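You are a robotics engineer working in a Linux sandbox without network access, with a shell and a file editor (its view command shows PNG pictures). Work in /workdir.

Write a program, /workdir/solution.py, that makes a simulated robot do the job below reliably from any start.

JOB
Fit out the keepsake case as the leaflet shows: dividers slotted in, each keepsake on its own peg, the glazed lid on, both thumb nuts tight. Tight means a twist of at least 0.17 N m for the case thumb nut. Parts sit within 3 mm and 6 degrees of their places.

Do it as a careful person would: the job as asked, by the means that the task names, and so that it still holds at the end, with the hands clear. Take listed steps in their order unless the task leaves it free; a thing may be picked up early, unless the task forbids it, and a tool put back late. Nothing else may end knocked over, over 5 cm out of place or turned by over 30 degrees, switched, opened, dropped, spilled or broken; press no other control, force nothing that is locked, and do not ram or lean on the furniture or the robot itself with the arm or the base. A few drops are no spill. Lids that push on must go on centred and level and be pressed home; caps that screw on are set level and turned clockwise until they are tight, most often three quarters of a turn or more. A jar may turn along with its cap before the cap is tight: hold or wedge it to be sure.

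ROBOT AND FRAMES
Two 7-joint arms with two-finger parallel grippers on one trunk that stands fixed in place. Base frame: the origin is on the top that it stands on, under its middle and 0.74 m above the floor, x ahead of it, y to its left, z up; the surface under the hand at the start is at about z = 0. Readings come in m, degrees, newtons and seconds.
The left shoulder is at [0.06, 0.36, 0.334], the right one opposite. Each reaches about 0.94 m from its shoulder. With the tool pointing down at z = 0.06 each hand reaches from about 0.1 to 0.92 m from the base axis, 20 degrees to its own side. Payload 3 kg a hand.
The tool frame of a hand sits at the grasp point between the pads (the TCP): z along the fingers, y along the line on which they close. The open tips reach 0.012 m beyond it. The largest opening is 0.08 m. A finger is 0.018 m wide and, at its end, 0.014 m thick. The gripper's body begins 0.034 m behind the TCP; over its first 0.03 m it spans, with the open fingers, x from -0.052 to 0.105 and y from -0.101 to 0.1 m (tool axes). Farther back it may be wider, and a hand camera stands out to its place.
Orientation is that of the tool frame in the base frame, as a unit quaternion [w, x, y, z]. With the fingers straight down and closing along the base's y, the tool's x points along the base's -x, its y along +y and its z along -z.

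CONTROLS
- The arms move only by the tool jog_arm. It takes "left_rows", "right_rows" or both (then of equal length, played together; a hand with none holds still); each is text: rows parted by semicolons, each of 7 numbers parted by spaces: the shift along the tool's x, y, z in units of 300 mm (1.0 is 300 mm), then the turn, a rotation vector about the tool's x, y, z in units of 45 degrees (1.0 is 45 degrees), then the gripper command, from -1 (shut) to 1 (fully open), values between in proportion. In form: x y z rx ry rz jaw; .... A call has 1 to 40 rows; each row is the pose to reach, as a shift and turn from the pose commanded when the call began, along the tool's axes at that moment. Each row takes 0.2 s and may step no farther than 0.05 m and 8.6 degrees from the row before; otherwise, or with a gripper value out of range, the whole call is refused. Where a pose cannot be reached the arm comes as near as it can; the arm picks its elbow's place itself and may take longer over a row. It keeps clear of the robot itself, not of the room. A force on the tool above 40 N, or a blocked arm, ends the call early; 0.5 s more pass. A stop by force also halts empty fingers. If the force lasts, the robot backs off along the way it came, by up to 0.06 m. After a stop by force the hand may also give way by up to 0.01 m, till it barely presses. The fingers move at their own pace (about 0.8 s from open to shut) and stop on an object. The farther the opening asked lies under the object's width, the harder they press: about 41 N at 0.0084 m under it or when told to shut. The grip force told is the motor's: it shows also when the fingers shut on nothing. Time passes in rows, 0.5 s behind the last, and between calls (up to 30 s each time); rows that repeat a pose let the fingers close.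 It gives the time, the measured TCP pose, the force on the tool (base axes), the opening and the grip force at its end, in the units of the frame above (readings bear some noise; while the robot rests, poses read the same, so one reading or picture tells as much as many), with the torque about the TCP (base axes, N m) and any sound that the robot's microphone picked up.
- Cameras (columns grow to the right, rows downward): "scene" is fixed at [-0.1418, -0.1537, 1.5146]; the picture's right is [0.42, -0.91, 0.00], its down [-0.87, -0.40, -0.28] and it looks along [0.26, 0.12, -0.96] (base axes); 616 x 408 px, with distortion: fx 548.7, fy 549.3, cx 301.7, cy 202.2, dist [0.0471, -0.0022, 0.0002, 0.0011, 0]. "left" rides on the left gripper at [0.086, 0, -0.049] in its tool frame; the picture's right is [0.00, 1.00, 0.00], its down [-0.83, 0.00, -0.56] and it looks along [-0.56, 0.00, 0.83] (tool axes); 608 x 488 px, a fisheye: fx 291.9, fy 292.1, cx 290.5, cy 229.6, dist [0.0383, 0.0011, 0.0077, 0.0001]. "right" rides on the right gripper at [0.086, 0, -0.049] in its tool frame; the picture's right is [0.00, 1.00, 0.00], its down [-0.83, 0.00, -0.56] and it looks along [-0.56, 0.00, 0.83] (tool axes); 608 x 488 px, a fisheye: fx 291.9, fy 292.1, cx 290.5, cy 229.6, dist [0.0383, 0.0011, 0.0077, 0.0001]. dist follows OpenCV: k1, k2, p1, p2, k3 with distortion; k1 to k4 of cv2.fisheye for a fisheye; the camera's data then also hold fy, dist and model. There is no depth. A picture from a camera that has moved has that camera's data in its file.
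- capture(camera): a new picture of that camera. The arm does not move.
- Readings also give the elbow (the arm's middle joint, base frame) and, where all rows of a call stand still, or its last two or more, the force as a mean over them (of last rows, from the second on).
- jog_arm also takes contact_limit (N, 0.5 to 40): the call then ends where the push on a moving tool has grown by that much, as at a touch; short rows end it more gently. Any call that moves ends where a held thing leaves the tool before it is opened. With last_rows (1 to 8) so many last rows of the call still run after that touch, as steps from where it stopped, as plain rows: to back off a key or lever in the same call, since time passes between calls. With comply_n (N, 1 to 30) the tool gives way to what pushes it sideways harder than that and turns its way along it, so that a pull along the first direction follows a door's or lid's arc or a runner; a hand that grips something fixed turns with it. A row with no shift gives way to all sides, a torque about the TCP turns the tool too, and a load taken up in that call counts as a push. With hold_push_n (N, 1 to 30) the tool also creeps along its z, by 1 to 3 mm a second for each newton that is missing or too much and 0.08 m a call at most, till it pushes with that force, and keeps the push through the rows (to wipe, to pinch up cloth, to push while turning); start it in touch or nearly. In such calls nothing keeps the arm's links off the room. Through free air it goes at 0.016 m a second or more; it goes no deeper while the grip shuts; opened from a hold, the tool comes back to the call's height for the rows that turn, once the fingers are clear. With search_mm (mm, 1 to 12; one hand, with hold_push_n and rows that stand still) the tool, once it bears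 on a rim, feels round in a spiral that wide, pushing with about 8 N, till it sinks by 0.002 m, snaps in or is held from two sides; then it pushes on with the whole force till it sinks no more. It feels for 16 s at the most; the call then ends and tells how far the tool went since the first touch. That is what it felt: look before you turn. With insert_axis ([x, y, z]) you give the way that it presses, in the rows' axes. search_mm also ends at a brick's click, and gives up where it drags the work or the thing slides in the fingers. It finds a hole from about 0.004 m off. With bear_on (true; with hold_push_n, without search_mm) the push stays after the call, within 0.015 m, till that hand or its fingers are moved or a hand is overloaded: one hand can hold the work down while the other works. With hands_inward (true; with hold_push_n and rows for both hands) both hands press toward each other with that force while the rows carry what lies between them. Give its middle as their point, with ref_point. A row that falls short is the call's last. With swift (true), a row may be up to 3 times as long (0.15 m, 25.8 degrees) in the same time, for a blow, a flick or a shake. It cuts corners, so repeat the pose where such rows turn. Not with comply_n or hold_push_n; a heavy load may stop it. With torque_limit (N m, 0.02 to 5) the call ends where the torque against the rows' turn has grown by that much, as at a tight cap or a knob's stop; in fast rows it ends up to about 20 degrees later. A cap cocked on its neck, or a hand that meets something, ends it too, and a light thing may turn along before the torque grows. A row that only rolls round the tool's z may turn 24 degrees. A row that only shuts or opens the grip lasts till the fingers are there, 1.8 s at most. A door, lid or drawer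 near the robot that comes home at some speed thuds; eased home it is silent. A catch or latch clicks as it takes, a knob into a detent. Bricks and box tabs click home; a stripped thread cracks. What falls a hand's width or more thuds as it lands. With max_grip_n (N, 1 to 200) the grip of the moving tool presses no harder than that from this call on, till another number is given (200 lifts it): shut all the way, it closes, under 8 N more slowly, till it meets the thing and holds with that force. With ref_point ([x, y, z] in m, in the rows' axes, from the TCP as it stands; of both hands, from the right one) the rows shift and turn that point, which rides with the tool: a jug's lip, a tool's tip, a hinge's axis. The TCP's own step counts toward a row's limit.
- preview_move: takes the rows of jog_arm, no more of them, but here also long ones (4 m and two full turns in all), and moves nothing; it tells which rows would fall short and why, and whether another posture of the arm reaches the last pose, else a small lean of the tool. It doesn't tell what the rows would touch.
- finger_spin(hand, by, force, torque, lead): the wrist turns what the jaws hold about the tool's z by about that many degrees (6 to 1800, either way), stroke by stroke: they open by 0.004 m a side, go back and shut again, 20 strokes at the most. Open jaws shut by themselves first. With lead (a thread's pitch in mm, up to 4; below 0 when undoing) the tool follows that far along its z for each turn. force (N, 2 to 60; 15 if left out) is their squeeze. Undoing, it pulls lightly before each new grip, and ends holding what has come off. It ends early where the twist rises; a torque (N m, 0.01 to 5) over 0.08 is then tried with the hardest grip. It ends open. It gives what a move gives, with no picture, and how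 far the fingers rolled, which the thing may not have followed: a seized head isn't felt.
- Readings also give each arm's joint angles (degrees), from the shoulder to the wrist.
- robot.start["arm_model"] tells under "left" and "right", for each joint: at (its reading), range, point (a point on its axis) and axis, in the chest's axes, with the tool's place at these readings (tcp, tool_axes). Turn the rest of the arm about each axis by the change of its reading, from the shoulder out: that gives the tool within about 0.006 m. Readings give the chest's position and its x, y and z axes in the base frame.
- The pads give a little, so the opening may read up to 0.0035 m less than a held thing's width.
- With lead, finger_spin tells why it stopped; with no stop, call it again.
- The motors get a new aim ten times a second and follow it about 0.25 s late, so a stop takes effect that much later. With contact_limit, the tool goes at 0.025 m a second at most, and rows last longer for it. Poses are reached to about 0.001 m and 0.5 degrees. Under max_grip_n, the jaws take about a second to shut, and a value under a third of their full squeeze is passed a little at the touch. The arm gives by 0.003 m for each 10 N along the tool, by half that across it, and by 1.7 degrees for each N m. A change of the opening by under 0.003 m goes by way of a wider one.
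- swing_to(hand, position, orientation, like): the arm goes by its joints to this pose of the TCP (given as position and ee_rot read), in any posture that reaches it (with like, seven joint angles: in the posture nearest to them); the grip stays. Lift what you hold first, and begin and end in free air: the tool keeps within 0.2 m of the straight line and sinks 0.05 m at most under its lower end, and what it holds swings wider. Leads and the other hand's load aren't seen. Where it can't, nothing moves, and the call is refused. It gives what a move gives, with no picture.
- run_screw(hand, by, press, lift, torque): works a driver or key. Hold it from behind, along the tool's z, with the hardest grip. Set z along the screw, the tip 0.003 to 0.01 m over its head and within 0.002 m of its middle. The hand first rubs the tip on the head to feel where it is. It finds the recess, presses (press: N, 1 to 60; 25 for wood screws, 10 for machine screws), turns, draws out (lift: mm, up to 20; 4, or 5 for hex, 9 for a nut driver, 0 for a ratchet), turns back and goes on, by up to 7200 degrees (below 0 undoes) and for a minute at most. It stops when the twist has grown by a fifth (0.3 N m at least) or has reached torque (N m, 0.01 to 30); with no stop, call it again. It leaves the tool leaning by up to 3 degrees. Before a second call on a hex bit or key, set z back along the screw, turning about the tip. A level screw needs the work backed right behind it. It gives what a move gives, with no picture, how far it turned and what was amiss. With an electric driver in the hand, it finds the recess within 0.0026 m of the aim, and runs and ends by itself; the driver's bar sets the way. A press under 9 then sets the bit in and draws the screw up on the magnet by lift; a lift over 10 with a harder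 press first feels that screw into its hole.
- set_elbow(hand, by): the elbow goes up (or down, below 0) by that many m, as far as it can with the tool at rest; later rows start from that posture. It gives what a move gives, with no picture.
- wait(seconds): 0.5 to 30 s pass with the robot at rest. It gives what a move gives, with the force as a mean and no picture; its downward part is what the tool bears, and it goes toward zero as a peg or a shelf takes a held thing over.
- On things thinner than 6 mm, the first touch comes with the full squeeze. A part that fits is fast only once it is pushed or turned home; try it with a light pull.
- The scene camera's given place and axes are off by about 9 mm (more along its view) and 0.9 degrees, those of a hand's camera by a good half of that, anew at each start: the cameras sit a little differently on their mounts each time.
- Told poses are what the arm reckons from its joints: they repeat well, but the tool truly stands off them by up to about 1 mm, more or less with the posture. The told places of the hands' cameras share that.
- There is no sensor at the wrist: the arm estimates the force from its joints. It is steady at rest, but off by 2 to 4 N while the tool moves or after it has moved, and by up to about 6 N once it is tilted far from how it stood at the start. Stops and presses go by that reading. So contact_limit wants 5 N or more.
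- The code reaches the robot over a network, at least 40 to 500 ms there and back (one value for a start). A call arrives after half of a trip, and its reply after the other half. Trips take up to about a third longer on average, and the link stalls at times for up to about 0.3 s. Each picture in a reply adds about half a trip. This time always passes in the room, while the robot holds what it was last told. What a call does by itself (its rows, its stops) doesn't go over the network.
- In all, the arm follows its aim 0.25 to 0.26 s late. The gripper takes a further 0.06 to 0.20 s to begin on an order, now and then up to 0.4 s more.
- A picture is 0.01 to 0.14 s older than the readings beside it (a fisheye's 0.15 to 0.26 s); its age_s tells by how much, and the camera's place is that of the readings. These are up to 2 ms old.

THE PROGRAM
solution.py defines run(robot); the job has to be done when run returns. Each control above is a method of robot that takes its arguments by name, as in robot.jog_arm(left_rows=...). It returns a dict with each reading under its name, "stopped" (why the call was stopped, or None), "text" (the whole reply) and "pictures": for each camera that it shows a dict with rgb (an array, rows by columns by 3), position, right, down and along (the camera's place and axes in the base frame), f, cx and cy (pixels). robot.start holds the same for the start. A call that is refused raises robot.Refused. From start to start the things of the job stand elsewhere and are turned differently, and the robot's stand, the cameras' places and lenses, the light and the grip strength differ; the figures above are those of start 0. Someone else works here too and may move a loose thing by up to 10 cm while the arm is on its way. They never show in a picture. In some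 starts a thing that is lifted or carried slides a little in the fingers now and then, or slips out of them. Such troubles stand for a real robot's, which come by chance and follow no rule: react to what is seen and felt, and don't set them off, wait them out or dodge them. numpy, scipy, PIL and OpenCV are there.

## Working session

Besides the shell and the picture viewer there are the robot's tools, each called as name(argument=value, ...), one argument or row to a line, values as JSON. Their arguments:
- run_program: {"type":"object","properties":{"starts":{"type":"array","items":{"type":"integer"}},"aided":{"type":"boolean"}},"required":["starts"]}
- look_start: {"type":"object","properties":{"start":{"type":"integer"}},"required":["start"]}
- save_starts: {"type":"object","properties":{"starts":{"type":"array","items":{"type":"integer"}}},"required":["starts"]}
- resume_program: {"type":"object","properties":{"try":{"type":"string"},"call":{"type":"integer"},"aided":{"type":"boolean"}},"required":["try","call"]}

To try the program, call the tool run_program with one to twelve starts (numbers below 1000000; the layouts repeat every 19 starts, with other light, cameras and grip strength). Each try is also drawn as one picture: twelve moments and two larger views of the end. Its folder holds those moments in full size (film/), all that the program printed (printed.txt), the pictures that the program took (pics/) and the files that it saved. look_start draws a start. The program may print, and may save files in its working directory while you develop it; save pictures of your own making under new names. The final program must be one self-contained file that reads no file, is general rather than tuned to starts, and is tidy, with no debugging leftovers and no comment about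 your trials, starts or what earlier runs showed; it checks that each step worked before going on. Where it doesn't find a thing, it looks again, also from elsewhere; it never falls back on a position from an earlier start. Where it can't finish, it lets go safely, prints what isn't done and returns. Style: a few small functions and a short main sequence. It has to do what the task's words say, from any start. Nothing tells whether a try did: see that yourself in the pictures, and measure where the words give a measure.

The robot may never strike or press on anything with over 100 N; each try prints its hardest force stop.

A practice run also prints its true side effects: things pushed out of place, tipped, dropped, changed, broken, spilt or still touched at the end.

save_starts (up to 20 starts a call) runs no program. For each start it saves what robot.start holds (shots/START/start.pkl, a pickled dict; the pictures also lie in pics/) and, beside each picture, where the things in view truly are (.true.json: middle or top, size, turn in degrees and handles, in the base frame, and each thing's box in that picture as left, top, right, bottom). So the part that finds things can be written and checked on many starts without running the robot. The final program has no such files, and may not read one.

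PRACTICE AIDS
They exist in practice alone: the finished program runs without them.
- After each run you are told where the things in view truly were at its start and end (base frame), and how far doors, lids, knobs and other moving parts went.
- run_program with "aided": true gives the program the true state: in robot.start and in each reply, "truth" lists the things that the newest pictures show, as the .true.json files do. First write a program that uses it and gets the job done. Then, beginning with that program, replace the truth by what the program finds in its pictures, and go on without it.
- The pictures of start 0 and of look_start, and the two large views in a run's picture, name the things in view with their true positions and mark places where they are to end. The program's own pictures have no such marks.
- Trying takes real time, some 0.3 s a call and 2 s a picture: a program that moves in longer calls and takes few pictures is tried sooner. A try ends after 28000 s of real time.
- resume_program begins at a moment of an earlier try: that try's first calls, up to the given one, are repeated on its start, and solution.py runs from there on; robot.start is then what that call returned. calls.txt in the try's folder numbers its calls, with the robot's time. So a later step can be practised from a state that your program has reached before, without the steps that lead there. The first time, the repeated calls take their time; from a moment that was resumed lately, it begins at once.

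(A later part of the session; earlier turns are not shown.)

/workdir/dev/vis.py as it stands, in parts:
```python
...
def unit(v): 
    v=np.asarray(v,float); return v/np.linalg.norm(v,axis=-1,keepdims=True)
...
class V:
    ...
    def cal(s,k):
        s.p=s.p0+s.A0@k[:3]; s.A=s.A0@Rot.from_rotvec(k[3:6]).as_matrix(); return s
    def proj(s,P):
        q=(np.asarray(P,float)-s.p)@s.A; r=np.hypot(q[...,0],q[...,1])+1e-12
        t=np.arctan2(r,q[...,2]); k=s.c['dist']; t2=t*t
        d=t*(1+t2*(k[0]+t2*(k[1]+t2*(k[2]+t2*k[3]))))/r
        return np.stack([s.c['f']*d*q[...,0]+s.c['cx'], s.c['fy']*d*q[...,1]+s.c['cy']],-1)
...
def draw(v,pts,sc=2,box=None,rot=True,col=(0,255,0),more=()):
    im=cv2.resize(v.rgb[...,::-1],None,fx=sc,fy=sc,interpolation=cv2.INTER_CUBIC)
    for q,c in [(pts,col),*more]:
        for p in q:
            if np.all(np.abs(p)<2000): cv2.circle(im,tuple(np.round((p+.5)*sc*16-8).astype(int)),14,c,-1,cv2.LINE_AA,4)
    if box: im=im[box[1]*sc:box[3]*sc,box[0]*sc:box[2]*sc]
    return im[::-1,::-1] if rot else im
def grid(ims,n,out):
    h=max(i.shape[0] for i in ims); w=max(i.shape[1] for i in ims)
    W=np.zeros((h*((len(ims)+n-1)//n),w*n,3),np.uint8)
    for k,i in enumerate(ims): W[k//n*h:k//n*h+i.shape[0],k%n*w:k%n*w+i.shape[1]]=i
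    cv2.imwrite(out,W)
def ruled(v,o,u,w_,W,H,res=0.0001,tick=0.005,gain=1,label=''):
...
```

View /tmp/a.png

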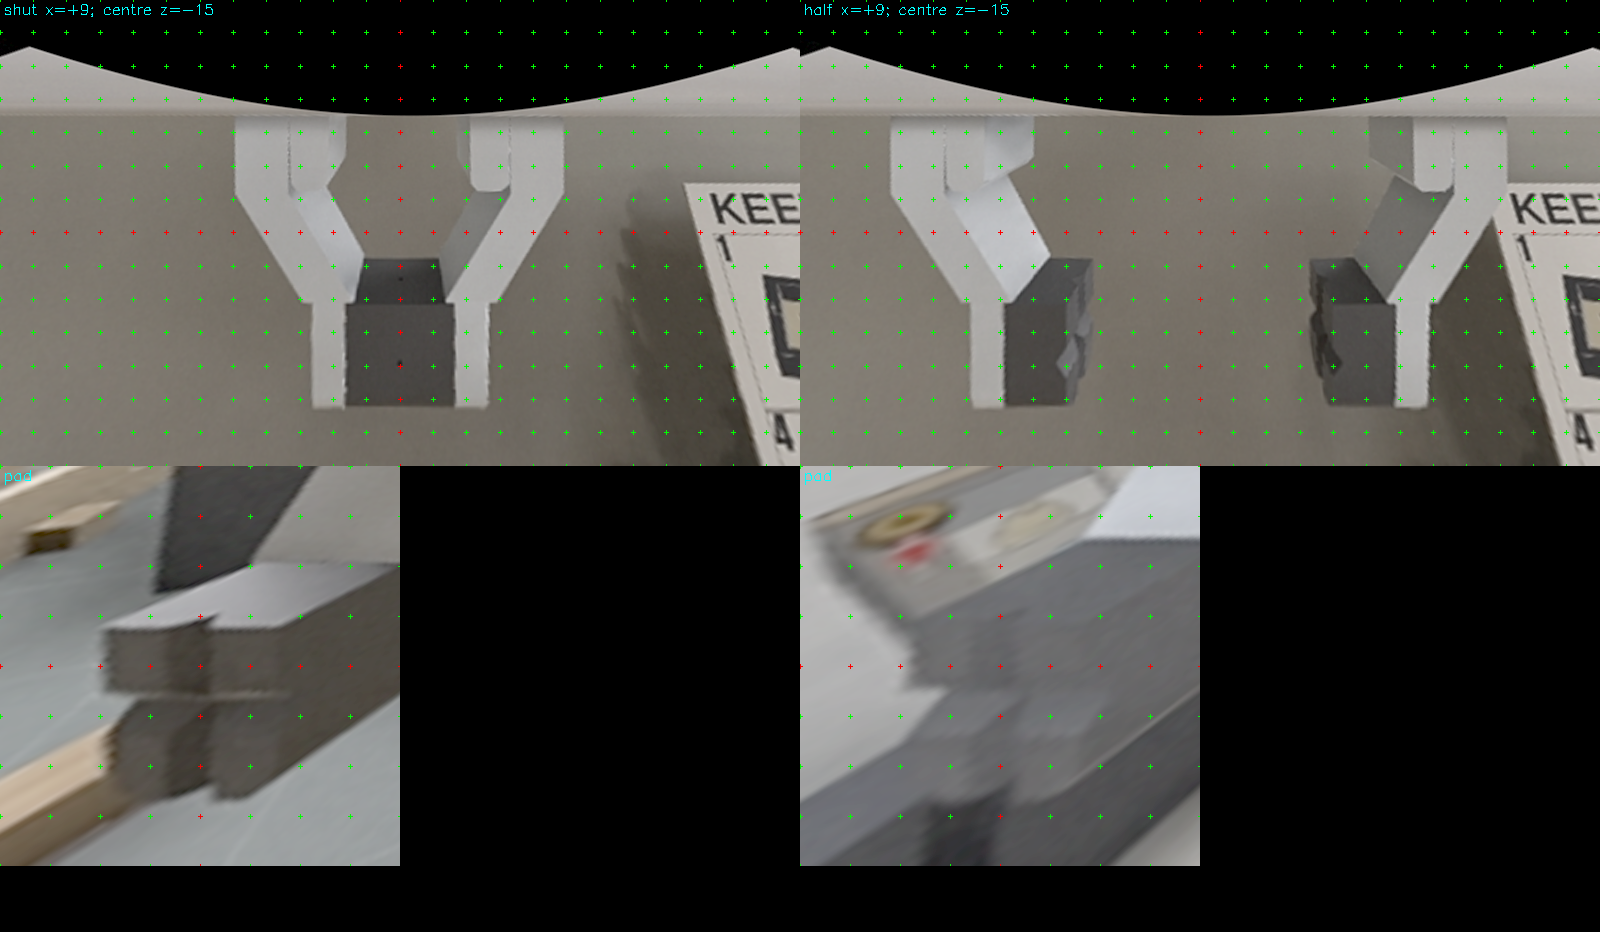

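View /tmp/b.png

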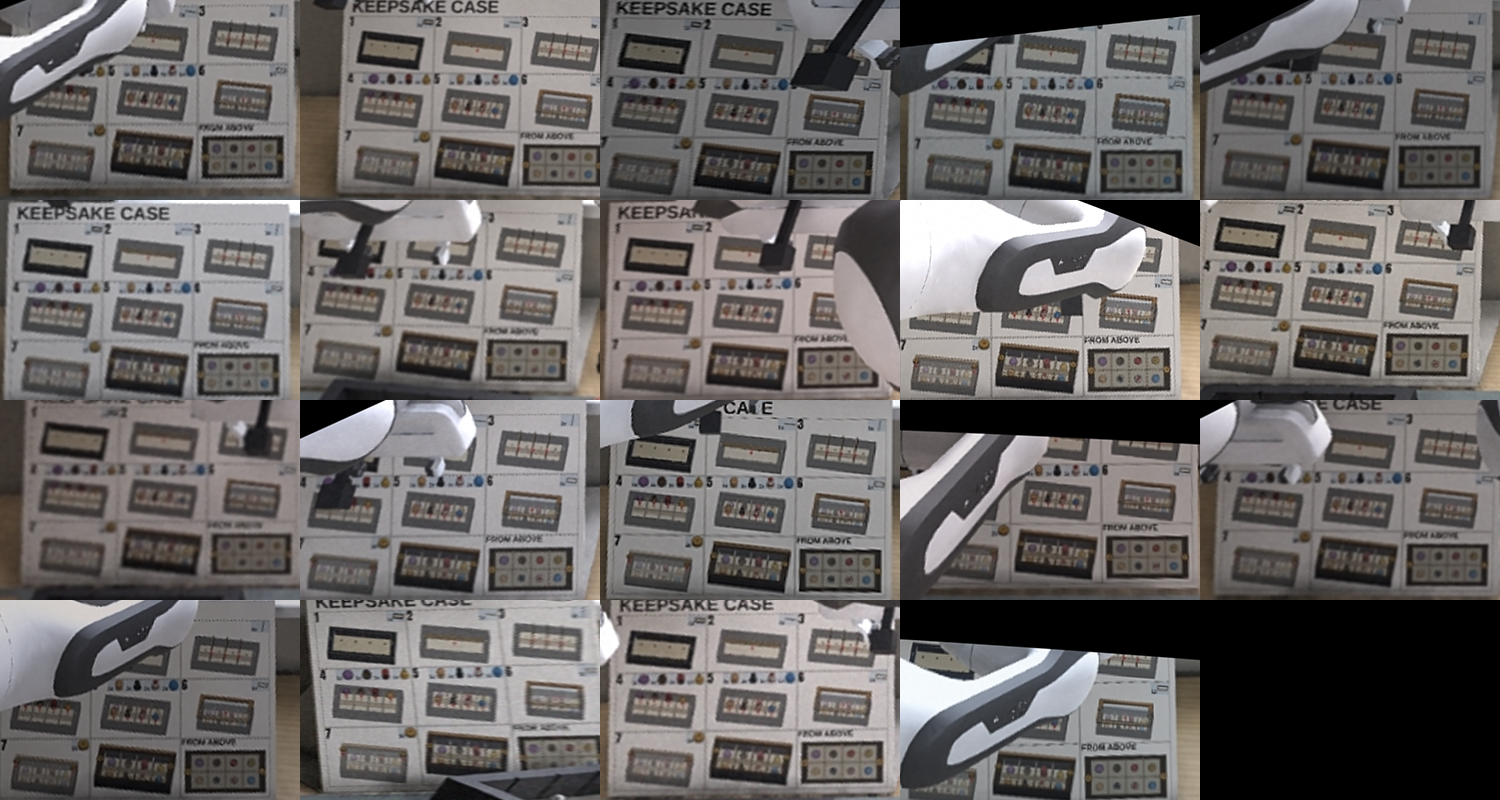

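look_start(
  start=16,
)

```text
time_s: 0.0
left_position: [0.5447, 0.1286, 0.2899]
left_ee_rot: [0.0, 0.0, 1.0, 0.0]
left_contact_force: [0.0, 0.0, 0.0]
left_wrist_torque: [0.0, 0.0, 0.0]
left_opening: 0.08
left_grip_force: 0.0
left_joint angles: [19.3, 0.8, 6.3, 124.1, -0.1, 55.1, 25.6]
left_elbow: [0.139, 0.3231, 0.6489]
right_position: [0.558, -0.3546, 0.2981]
right_ee_rot: [-0.001, 0.0, 1.0, 0.001]
right_contact_force: [0.0, 0.0, 0.0]
right_wrist_torque: [0.0, 0.0, 0.0]
right_opening: 0.08
right_grip_force: 0.1
right_joint angles: [0.2, -6.1, 0.4, 131.0, 0.1, 55.3, 0.6]
right_elbow: [0.108, -0.3592, 0.657]
chest position: [-0.0001, -0.0001, 0.3339]
chest axes: [[1.0, 0.0, 0.0], [0.0, 1.0, 0.0], [0.0, 0.0, 1.0]]
pictures: runs/005_start16/pics/000_scene.png, runs/005_start16/pics/000_right.png, runs/005_start16/pics/000_left.png
```

```bash
cd /workdir
cat > dev/base.py <<'EOF'
import numpy as np, cv2, time, pickle
from scipy.spatial.transform import Rotation as Rot
np.set_printoptions(precision=4,suppress=True,linewidth=200)
DOWN = np.diag([-1., 1., -1.])
def axes(pose):
    return Rot.from_euler('ZYX', pose[3:], degrees=True).as_matrix() @ DOWN
def pose(x,y,z,yaw=0,pitch=0,roll=0): return np.array([x,y,z,yaw,pitch,roll],float)

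class Hand:
    def __init__(s, robot, name, aim=None):
        s.robot, s.name = robot, name
        s.aim=np.zeros(6) if aim is None else np.array(aim,float)
        s.read(robot.start); s.aim=s.at.copy() if aim is None else s.aim; s.gap=0.08
    def read(s, r):
        s.r = r; q=r[s.name+'_ee_rot']
        e=Rot.from_matrix(Rot.from_quat([*q[1:],q[0]]).as_matrix()@DOWN).as_euler('ZYX',degrees=True)
        e[0]+=360*round((s.aim[3]-e[0])/360)
        s.at=np.r_[r[s.name+'_position'],e]; s.f=np.array(r[s.name+'_contact_force']); s.opening=r[s.name+'_opening']
        return r
    def text(s, poses):
        R=axes(s.aim); t=[]
        for p in poses:
            d = R.T@(p[:3]-s.aim[:3])/0.3
            rv = Rot.from_matrix(R.T@axes(p)).as_rotvec(degrees=True)/45
            t.append(' '.join('%.6f'%v for v in [*d,*rv,s.gap/0.04-1]))
        return '; '.join(t)
    def steps(s, way, step=0.04, turn=8.0):
        out=[]; a=s.aim
        for b in way:
            n=int(max(1,np.ceil(np.linalg.norm((b-a)[:3])/step),np.ceil(np.abs((b-a)[3:]).sum()/turn)))
            out+=[a+(b-a)*i/n for i in range(1,n+1)]; a=b
        return out
    def go(s, *way, gap=None, step=0.04, turn=8.0, hold=0, **kw):
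        if gap is not None: s.gap=gap
        way=[np.array(w,float) for w in way] or [s.aim]
        poses=s.steps(way,step,turn)+[way[-1]]*hold
        while poses:
            r = s.read(s.robot.jog_arm(**{s.name+'_rows': s.text(poses[:40])}, **kw))
            s.aim=poses[:40][-1]; poses=poses[40:]
            e=s.at-s.aim
            if r['stopped'] or np.linalg.norm(e[:3])>.003 or np.abs(e[3:]).max()>1.5:
                print('OFF',s.name,e, r['stopped'], [l for l in r['text'].split('\n') if not l.startswith(('left_','right_','chest','time'))], s.f)
                s.aim=s.at.copy(); return False
        return True
    def by(s,dx=0,dy=0,dz=0,dyaw=0,dp=0,dr=0,**kw): return s.go(s.aim+[dx,dy,dz,dyaw,dp,dr],**kw)
    def snap(s):
        s.read(s.robot.wait(seconds=0.5))
        r = s.robot.capture(camera=s.name); c=r['pictures'][s.name]
        c.update(truth=r.get('truth'),aim=s.aim.copy(),at=s.at.copy(),hand=s.name,opening=s.opening,tcp=(s.at[:3],axes(s.at)))
        return c
EOF
cat > dev/e3.py <<'EOF'
def run(robot):
    L=Hand(robot,'left'); R=Hand(robot,'right')
    shots={}
    T={t['name']:t for t in robot.start['truth']}
    nuts=[t for t in robot.start['truth'] if 'nut' in t['name']]
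    L.go(pose(.45,.2,.33),pose(.43,.15,.25,-90,0),pose(.42,.03,.2,-90,-85))
    print(L.at, L.r['left_joint angles'])
    items=[('case thumb nut',.004,0),('bottle cork',.030,0),('chess pawn',.030,90),('pine cone',.022,90),('table bell',.033,0),('urchin shell',.018,90),('toy lighthouse',.034,90),('painted egg',.022,100),('thread reel',.034,130)]
    L.by(dy=.2,dz=.05); park=L.aim.copy()
    for n,h,yaw in items:
        t=T[n]; x,y,_=t['centre']; z=t['foot_top_z'][0]; k=n.split()[-1]
        if k=='nut': h=.013
        R.go(pose(.4,-.15,.2,R.aim[3]),pose(x,y,.12,yaw),gap=.05); shots[k+'_hi']=R.snap()
        R.go(pose(x,y,z+h,yaw),step=.02); print(k,'err',R.at-R.aim); shots[k+'_lo']=R.snap()
        R.go(gap=0,max_grip_n=15); print(k,'opening',R.opening,R.r['right_grip_force'])
        R.by(dz=.12); shots[k+'_in']=R.snap()
        R.go(pose(.35,-.1,.2,90),pose(.42,-.03,.28,90)); print(R.at-R.aim)
        L.go(pose(.42,.03,.2,-90,-85))
        shots[k+'_side']=L.snap(); shots[k+'_side']['other']=R.at.copy()
        R.go(pose(.42,-.03,.28,90,-60))
        shots[k+'_under']=L.snap(); shots[k+'_under']['other']=R.at.copy()
        print(k,'opening',R.opening)
        if k=='reel':
            R.go(pose(.42,-.12,.28,0,0)); shots['hand']=L.snap(); shots['hand']['other']=R.at.copy()
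        L.go(park)
        R.go(pose(.35,-.1,.2,90),pose(x,y,.12,yaw)); R.go(pose(x,y,z+h+.0005,yaw),step=.02)
        R.go(gap=.05); R.by(dz=.12)
        pickle.dump(shots,open('shots.pkl','wb'))
EOF
cat dev/base.py dev/e3.py > solution.py
```

```text
(no output)
```

run_program(
  starts=[0],
  aided=true,
)

```text
start 0: the program ran to its end; ended at 304 s after 203 calls; force stops 0; side effects: none; picture: runs/006_start0/film.png
truly, at the start (base frame, m): keepsake case middle [0.407, 0.115, 0.046], turned -90.0 degrees; long divider middle [0.289, 0.115, 0.022], turned -90.0 degrees; short divider middle [0.242, 0.195, 0.022], turned -90.0 degrees; short divider middle [0.242, 0.035, 0.022], turned -90.0 degrees; short divider middle [0.197, 0.115, 0.022], turned -90.0 degrees; urchin shell middle [0.271, -0.251, 0.011], turned 7.0 degrees; pine cone middle [0.385, -0.061, 0.028], turned -73.0 degrees; thread reel middle [0.131, 0.072, 0.016], turned 82.0 degrees; table bell middle [0.297, -0.053, 0.027], turned -177.0 degrees; bottle cork middle [0.472, -0.221, 0.027], turned -78.0 degrees; chess pawn middle [0.402, -0.107, 0.028], turned -66.0 degrees; toy lighthouse middle [0.176, -0.193, 0.028], turned -145.0 degrees; painted egg middle [0.115, -0.097, 0.017], turned 172.0 degrees; glazed case lid middle [0.368, 0.452, 0.017], turned -50.0 degrees; case thumb nut middle [0.453, -0.095, 0.014], turned 23.0 degrees; case thumb nut middle [0.4, -0.189, 0.014], turned -60.0 degrees
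truly, at the end (base frame, m): keepsake case middle [0.407, 0.115, 0.046], turned -90.0 degrees; long divider middle [0.289, 0.115, 0.022], turned -90.0 degrees; short divider middle [0.242, 0.195, 0.022], turned -90.0 degrees; short divider middle [0.242, 0.035, 0.022], turned -90.0 degrees; short divider middle [0.197, 0.115, 0.022], turned -90.0 degrees; urchin shell middle [0.271, -0.251, 0.011], turned 7.0 degrees; pine cone middle [0.385, -0.061, 0.028], turned -73.0 degrees; thread reel middle [0.132, 0.072, 0.016], turned 81.0 degrees; table bell middle [0.296, -0.052, 0.027], turned -176.0 degrees; bottle cork middle [0.472, -0.221, 0.027], turned -79.0 degrees; chess pawn middle [0.402, -0.107, 0.028], turned -60.0 degrees; toy lighthouse middle [0.176, -0.193, 0.028], turned -145.0 degrees; painted egg middle [0.114, -0.098, 0.017], turned 172.0 degrees; glazed case lid middle [0.368, 0.452, 0.017], turned -49.0 degrees; case thumb nut middle [0.453, -0.095, 0.014], turned 23.0 degrees; case thumb nut middle [0.4, -0.189, 0.014], turned -59.0 degrees
     0.     -0.1621] None ['right hand out of reach, approached as far as the arm can: row 9 (row 9: joint 4 at its end (1 is at the shoulder); short by 0.006 m and 0.0 degrees)', "right joints allow a turn about the tool's z of: [210.0, -110.0]"] [ 0.9  1.  -0.6]
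OFF right [0.0678 0.0144 0.0975 0.0009 0.3242 0.3242] None ['right hand out of reach, approached as far as the arm can: row 1 (row 1: joint 2, 4 at its end (1 is at the shoulder); short by 0.013 m and 0.0 degrees)', "right joints allow a turn about the tool's z of: [210.0, -110.0]"] [-0.3 -0.5 -0.1]
lighthouse err [0. 0. 0. 0. 0. 0.]
lighthouse opening 0.0 13.0
[-0.0009 -0.0003  0.     -0.081  -0.162   0.0001]
lighthouse opening 0.0
OFF right [ 0.0554  0.0293  0.0246 -0.1616 -0.2435 -0.2428] None ['right hand out of reach, approached as far as the arm can: row 13 (row 13: joint 4 at its end (1 is at the shoulder); short by 0.033 m and 0.0 degrees)', "right joints allow a turn about the tool's z of: [210.0, -110.0]"] [ 0.  -0.6 -0.4]
OFF right [ 0.0538  0.0287  0.0983 -0.1619 -0.0814 -0.243 ] None ['right hand out of reach, approached as far as the arm can: row 1 (row 1: joint 4 at its end (1 is at the shoulder); short by 0.016 m and 0.0 degrees)', "right joints allow a turn about the tool's z of: [210.0, -110.0]"] [-0.7 -1.2 -0.4]
egg err [-0.0005 -0.0007  0.0006  0.3886 -0.1027  0.2348]
egg opening 0.025 12.4
[ 0.0002  0.0011 -0.0006  0.4058  0.2415  0.4058]
egg opening 0.025
OFF right [ 0.0354 -0.0314  0.0116 -4.0014 -0.0501  0.1541] None ["right hand out of reach, approached as far as the arm can: row 16 (row 16: the arm would meet the robot's body; short by 0.01 m and 1.0 degrees)", "right joints allow a turn about the tool's z of: [0.0, -150.0]"] [ 0.5 -0.8 -0.4]
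reel err [ 0.0008 -0.0004 -0.0006  0.2012  0.464  -0.089 ]
reel opening 0.0252 12.3
OFF right [ 0.0003 -0.0004 -0.0803  0.2016  0.2561  0.0074] None ["right hand out of reach, approached as far as the arm can: row 2 (row 2: the arm would meet the robot's body; short by 0.04 m and 0.0 degrees)", "right joints allow a turn about the tool's z of: [0.0, 0.0]"] [ 0.2 -0.3 -1. ]
[ 0.0011 -0.0003 -0.001   0.081  -0.0002  0.3239]
reel opening 0.0252
OFF right [ 0.0003  0.0002  0.051  -0.1586 -0.159   0.2009] None ["right hand out of reach, approached as far as the arm can: row 3 (row 3: the arm would meet the robot's body; short by 0.017 m and 0.0 degrees)", "right joints allow a turn about the tool's z of: [0.0, -150.0]"] [-0.6 -0.6  0.6]
```

```bash
cd /workdir/dev; cut -c1-250 ../runs/006_start0/printed.txt | head -32; cat > m5.py <<'EOF'
from vis import *
s=pickle.load(open('../runs/006_start0/shots.pkl','rb')); x=np.load('cal0.npy')
vs={n:V(c).cal(x[9:15] if c['hand']=='left' else x[15:21]) for n,c in s.items()}
X,Y,Z=np.eye(3)
if __name__=='__main__':
  ims=[]
  for k in ['nut','cork','pawn','cone','bell','shell','egg','reel']:
    o=s[k+'_side']['other'][:3]
    ims.append(ruled(vs[k+'_side'],o-Z*.01,-X,-Z,.045,.05,res=.00012,gain=1.4,label=k))
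  for k in ['nut','cork','pawn','cone','bell','shell','egg','reel']:
    o=s[k+'_under']['other'][:3]; a=np.array([0,np.sin(np.radians(60)),-.5])
    h={'nut':.013,'cork':.03,'pawn':.03,'cone':.022,'bell':.033,'shell':.018,'egg':.022,'reel':.034}[k]
    ims.append(ruled(vs[k+'_under'],o+a*h,-X,np.cross(a,-X),.045,.04,res=.00012,gain=1.8,label=k))
  grid(ims,4,'/tmp/a.png')
  grid([draw(vs[n],[],1,rot=n[-1] in 'ni') for n in ['hand','reel_side','pawn_in','shell_in','bell_in','nut_in']],3,'/tmp/b.png')
EOF
python3 m5.py
```

```text
OFF left [ 0.0003 -0.0003 -0.0001 -2.4305  0.049   2.7746] None ["left joints allow a turn about the tool's z of: [50.0, -270.0]"] [-1.  -1.4 -0.6]
[  0.4203   0.0297   0.1999 -92.4305 -84.951    2.7746] [46.0, 11.6, -24.1, 148.6, 110.9, 81.5, -159.0]
nut err [-0.0006  0.0004  0.0003  0.      0.     -0.1146]
nut opening 0.0245 12.3
[ 0.     -0.0001 -0.0001 -0.324   0.0817  0.2429]
nut opening 0.0245
OFF left [ 0.001   0.0006  0.0001  2.4305 -0.1197 -2.7746] None ["left joints allow a turn about the tool's z of: [50.0, -270.0]"] [-1.6 -3.6 -0.1]
cork err [-0.0001  0.0004 -0.0001  0.2292  0.0002 -0.1146]
cork opening 0.0263 11.7
[-0.0001 -0.0001  0.0002 -0.1619  0.2432  0.0807]
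cork opening 0.0263
pawn err [ 0.0001 -0.0004 -0.0005 -0.081   0.      0.    ]
pawn opening 0.0155 12.4
[ 0.0002 -0.0003  0.0006 -0.1621  0.1621 -0.0002]
pawn opening 0.0151
OFF left [-0.0003 -0.0001 -0.0005  2.6599 -0.1197 -2.5452] None ["left joints allow a turn about the tool's z of: [50.0, -270.0]"] [-1.4 -2.2 -1.2]
cone err [ 0.     -0.0003 -0.001   0.      0.1621  0.    ]
cone opening 0.0248 12.8
[ 0.0005 -0.0004  0.0007  0.0001  0.081   0.081 ]
OFF left [-0.0005 -0.0005  0.     -3.9005  0.0555  3.9005] None ["left joints allow a turn about the tool's z of: [50.0, -270.0]"] [-1.  -1.1 -1.6]
cone opening 0.0248
OFF left [ 0.0012  0.0002  0.0007 -1.8821  0.1845  1.7102] None ["left joints allow a turn about the tool's z of: [50.0, -270.0]"] [-0.7 -4.3 -0.4]
bell err [ 0.0006 -0.0002 -0.0003 -0.1146  0.2292 -0.0002]
bell opening 0.0076 29.2
[ 0.0001  0.0003 -0.0002 -0.3241  0.0813  0.0808]
bell opening 0.0076
OFF left [-0.0004  0.0006 -0.0001  3.9348 -0.1184 -3.9348] None ["left joints allow a turn about the tool's z of: [50.0, -270.0]"] [-1.  -2.5 -0.3]
OFF right [  0.0174   0.0132   0.0099 -11.2841  -0.0727   0.0886] None ['right hand out of reach, approached as far as the arm can: row 15 (row 15: joint 4 at its end (1 is at the shoulder); short by 0.009 m and 4.0 degrees)', "right joints allow a t
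OFF right [ 0.0165  0.0119  0.093  -9.4042  0.5242  0.4445] None ['right hand out of reach, approached as far as the arm can: row 2 (row 2: joint 4 at its end (1 is at the shoulder); short by 0.019 m and 2.0 degrees)', "right joints allow a turn abou
shell err [0. 0. 0. 0. 0. 0.]
shell opening 0.0 0.0
[-0.0005 -0.0015  0.0018 -0.081   0.162  -0.0001]
```

View /tmp/a.png

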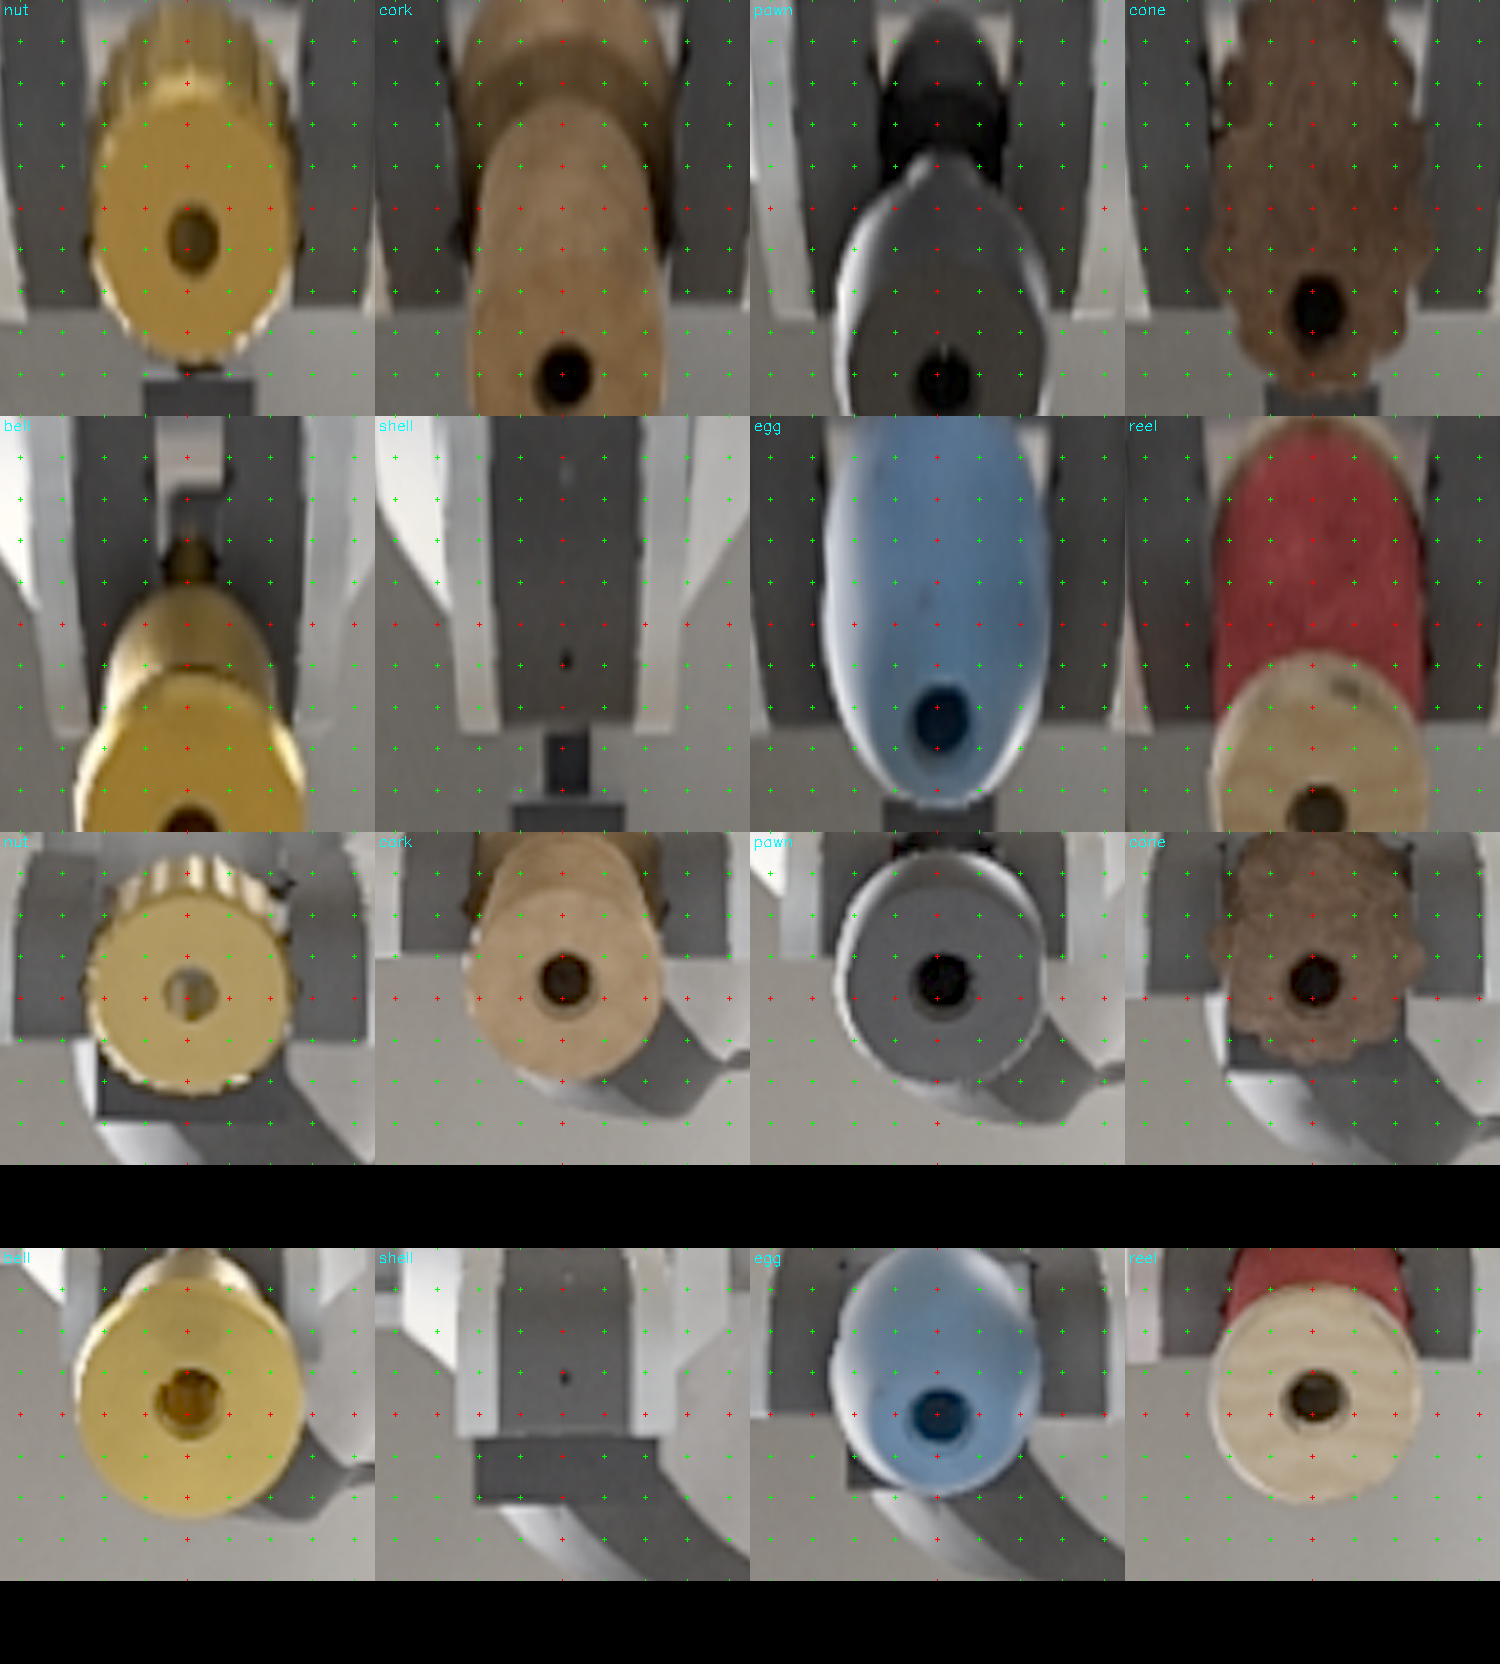

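View /tmp/b.png

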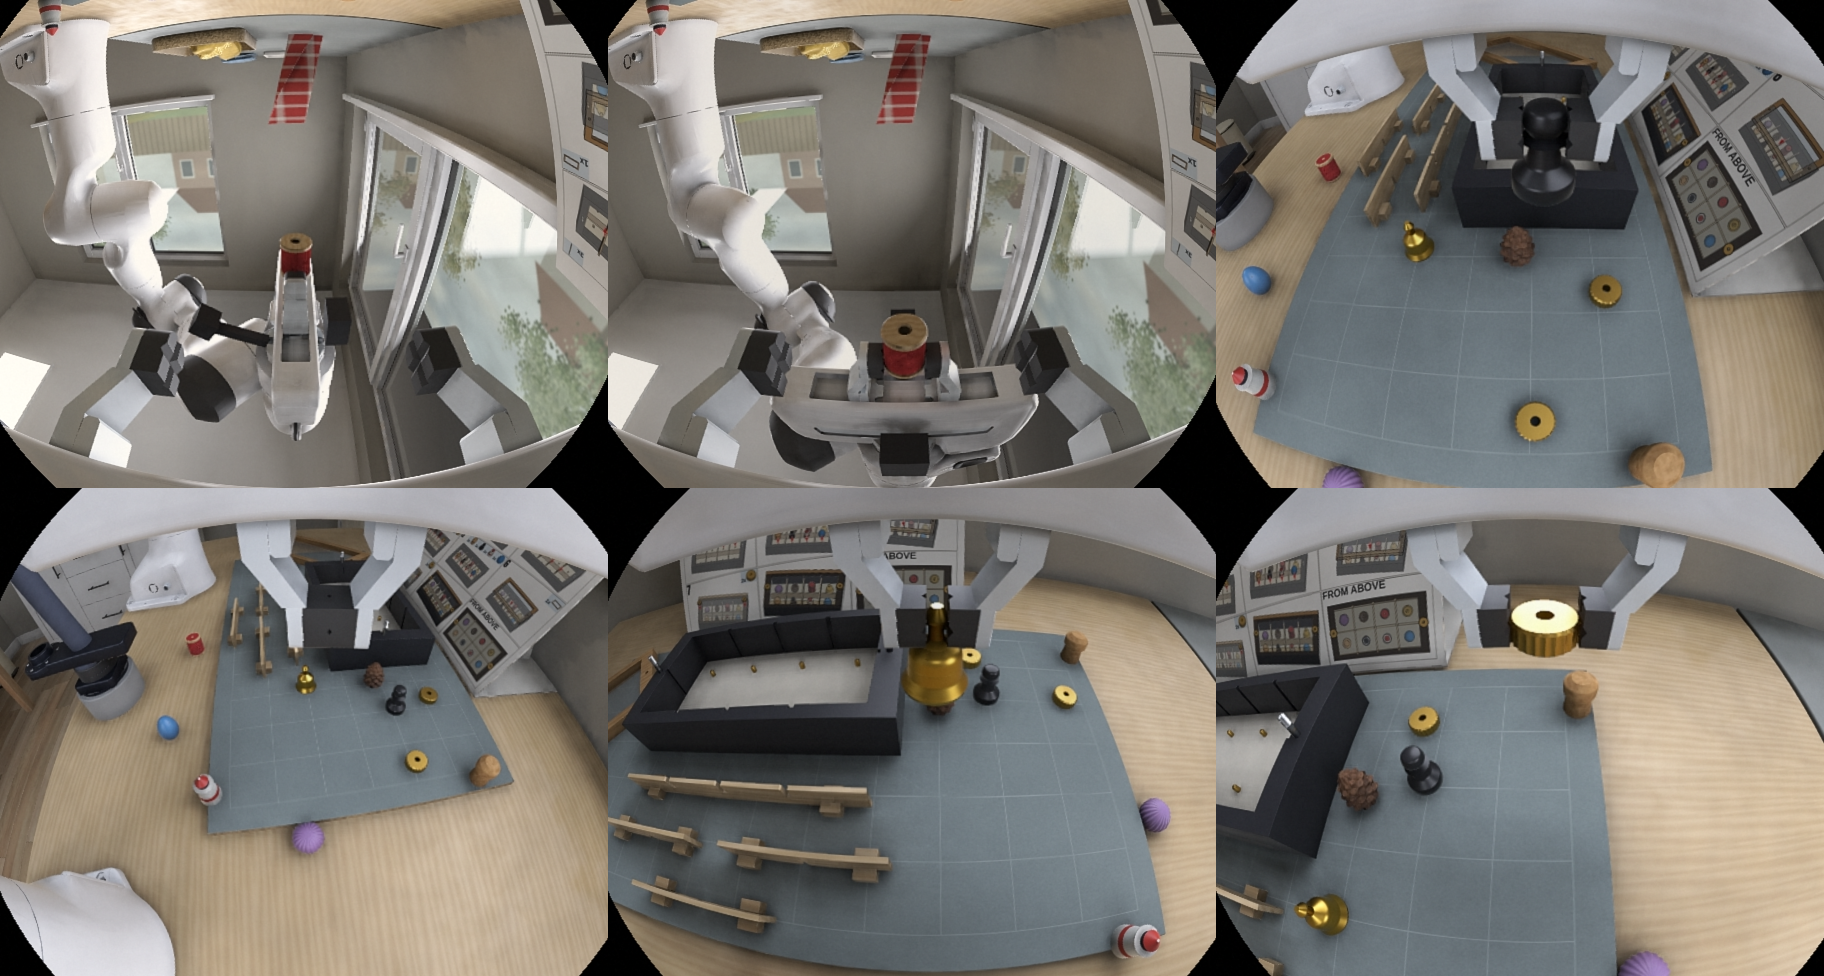

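```bash
cd /workdir/dev
cat > m6.py <<'EOF'
from m5 import *
s3=pickle.load(open('../runs/003_start0/shots.pkl','rb'))
vs.update({'a'+n:V(c).cal(x[9:15] if n[0]!='k' else x[15:21]) for n,c in s3.items()})
import json
T={t['name'].split()[-1]:t for t in json.load(open('../shots/0/pics/000_scene.true.json'))['things']}
def best(k,n=2):
    o=np.array(T[k]['centre']); out=[]
    for m,v in vs.items():
        if m.startswith(k) and not m.endswith(('_lo','_hi')): continue
        if m.endswith(('side','under','hand')): continue
        u=v.proj(o); d=v.p-o; el=np.degrees(np.arcsin(unit(d)[2]))
        if 30<u[0]<580 and 30<u[1]<400 and np.hypot(*(u-[290,230]))<290 and (u[1]<310 or abs(u[0]-300)<80): out.append((np.linalg.norm(d)*(1+el/40),m,el))
    return sorted(out)[:n]
if __name__=='__main__':
  ims=[]
  for k in ['cork','pawn','cone','bell','shell','egg','reel','lighthouse']:
    o=np.array(T[k]['centre'])
    for _,m,el in best(k):
        v=vs[m]; d=unit(o-v.p); r=unit(np.cross(d,Z))
        ims.append(ruled(v,o,r,np.cross(d,r),.04,.05,res=.00012,gain=1.3,label='%s %s el %.0f'%(k,m,el)))
  grid(ims,4,'/tmp/a.png')
  ims=[]
  v=vs['hand']; o=s['hand']['other'][:3]
  ims.append(ruled(v,o+[-.02,0,.04],-X,-Z,.2,.12,res=.00025,tick=.01,label='y=0 plane centre x_tool=20,z=-40'))
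  v=vs['reel_side']; o=s['reel_side']['other'][:3]
  ims.append(ruled(v,o+[0,0,.034],-X,Y,.22,.22,res=.0003,tick=.01,label='z=-34 plane'))
  grid(ims,2,'/tmp/b.png')
EOF
python3 m6.py
```

```text
(no output)
```

View /tmp/a.png

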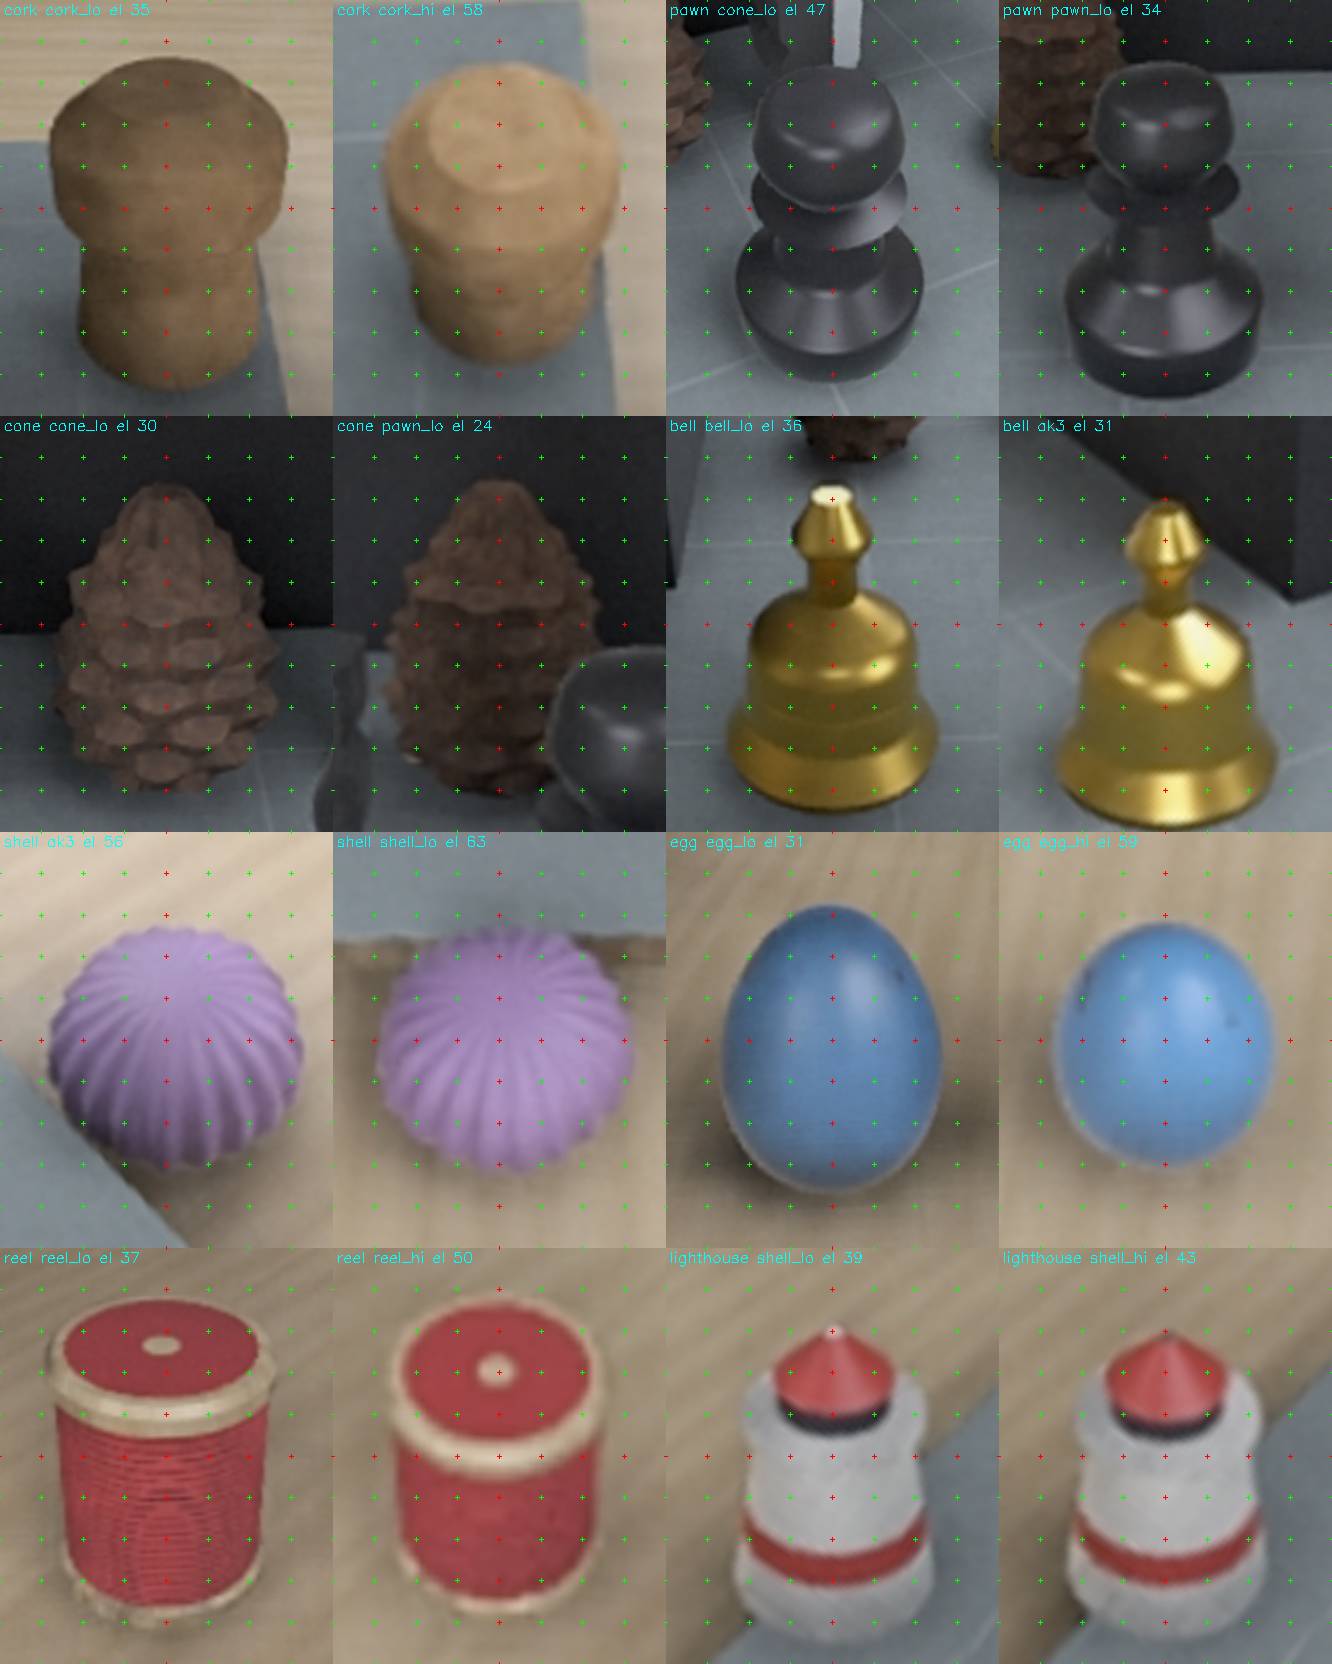

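View /tmp/b.png

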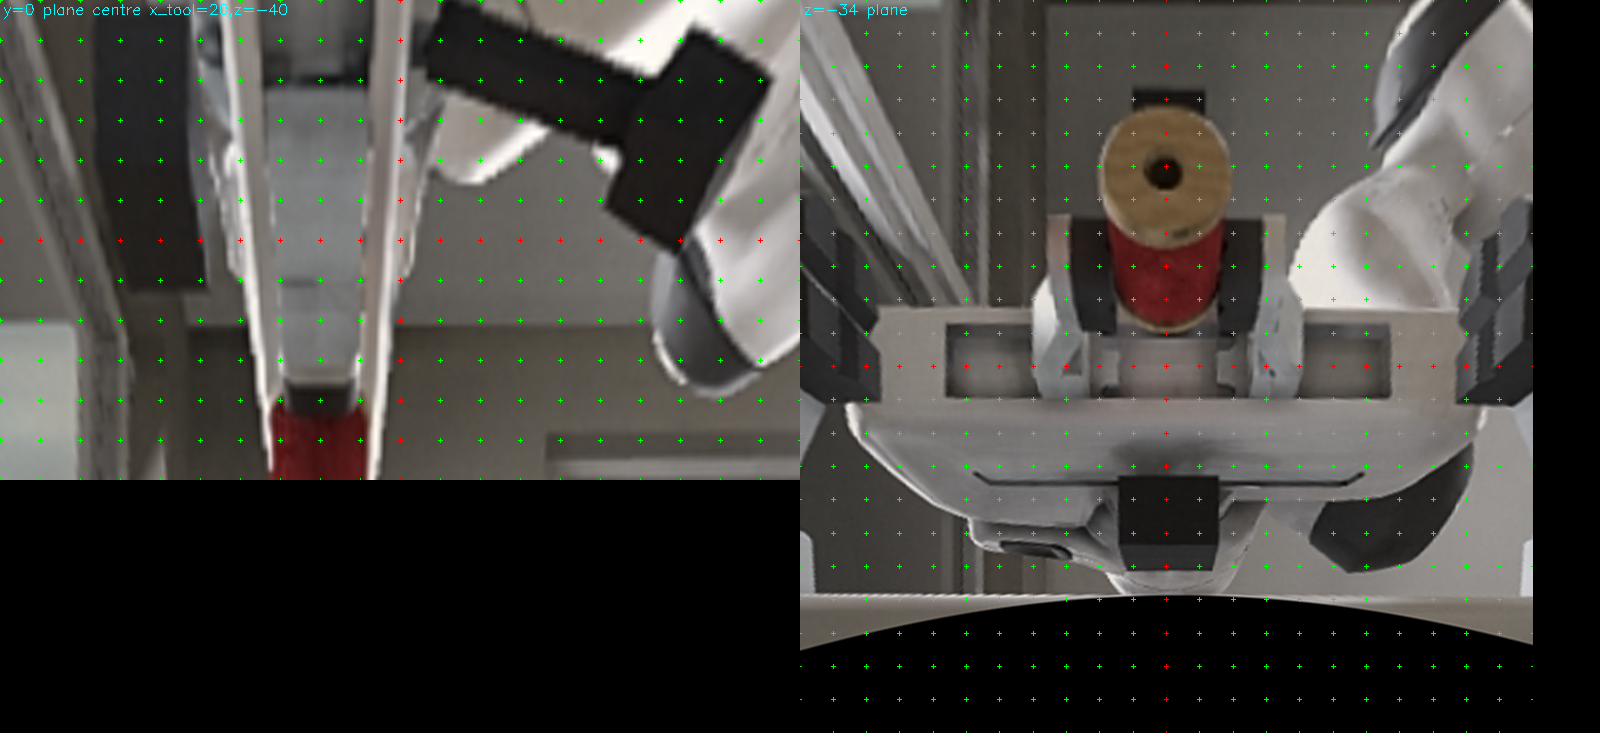

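```bash
cd /workdir
cat > dev/e4.py <<'EOF'
def run(robot):
    L=Hand(robot,'left'); R=Hand(robot,'right')
    shots={}
    c=[t for t in robot.start['truth'] if t['name']=='keepsake case'][0]['centre']
    for a,s in ((R,1),(L,-1)):
        a.by(dz=.36-a.aim[2]); a.go(pose(.42,-s*.45,.36))
    for a,s in ((R,1),(L,-1)):
        n=a.name[0]
        sv=[pose(.52,-.15,.30,0,25),pose(.30,-.08,.30,10,35),pose(.30,.12,.30,10,35)] if a is R else [pose(.48,.45,.30,0,30),pose(.45,.15,.30,0,25),pose(.30,.0,.30,-10,35)]
        for i,p in enumerate(sv):
            a.go(p); shots[n+'s%d'%i]=a.snap()
        x,y=c[:2]
        for i,p in enumerate([pose(x+.04,y,.2,0,15),pose(x+.01,y,.115,0,10),pose(x,y+s*.045,.125,s*90,0),pose(x,y-s*.045,.125,-s*70,0)]):
            a.go(p); shots[n+'c%d'%i]=a.snap()
        a.go(pose(x,y,.25),pose(.42,-s*.45,.36))
    pickle.dump(shots,open('shots.pkl','wb'))
EOF
cat dev/base.py dev/e4.py > solution.py
```

```text
(no output)
```

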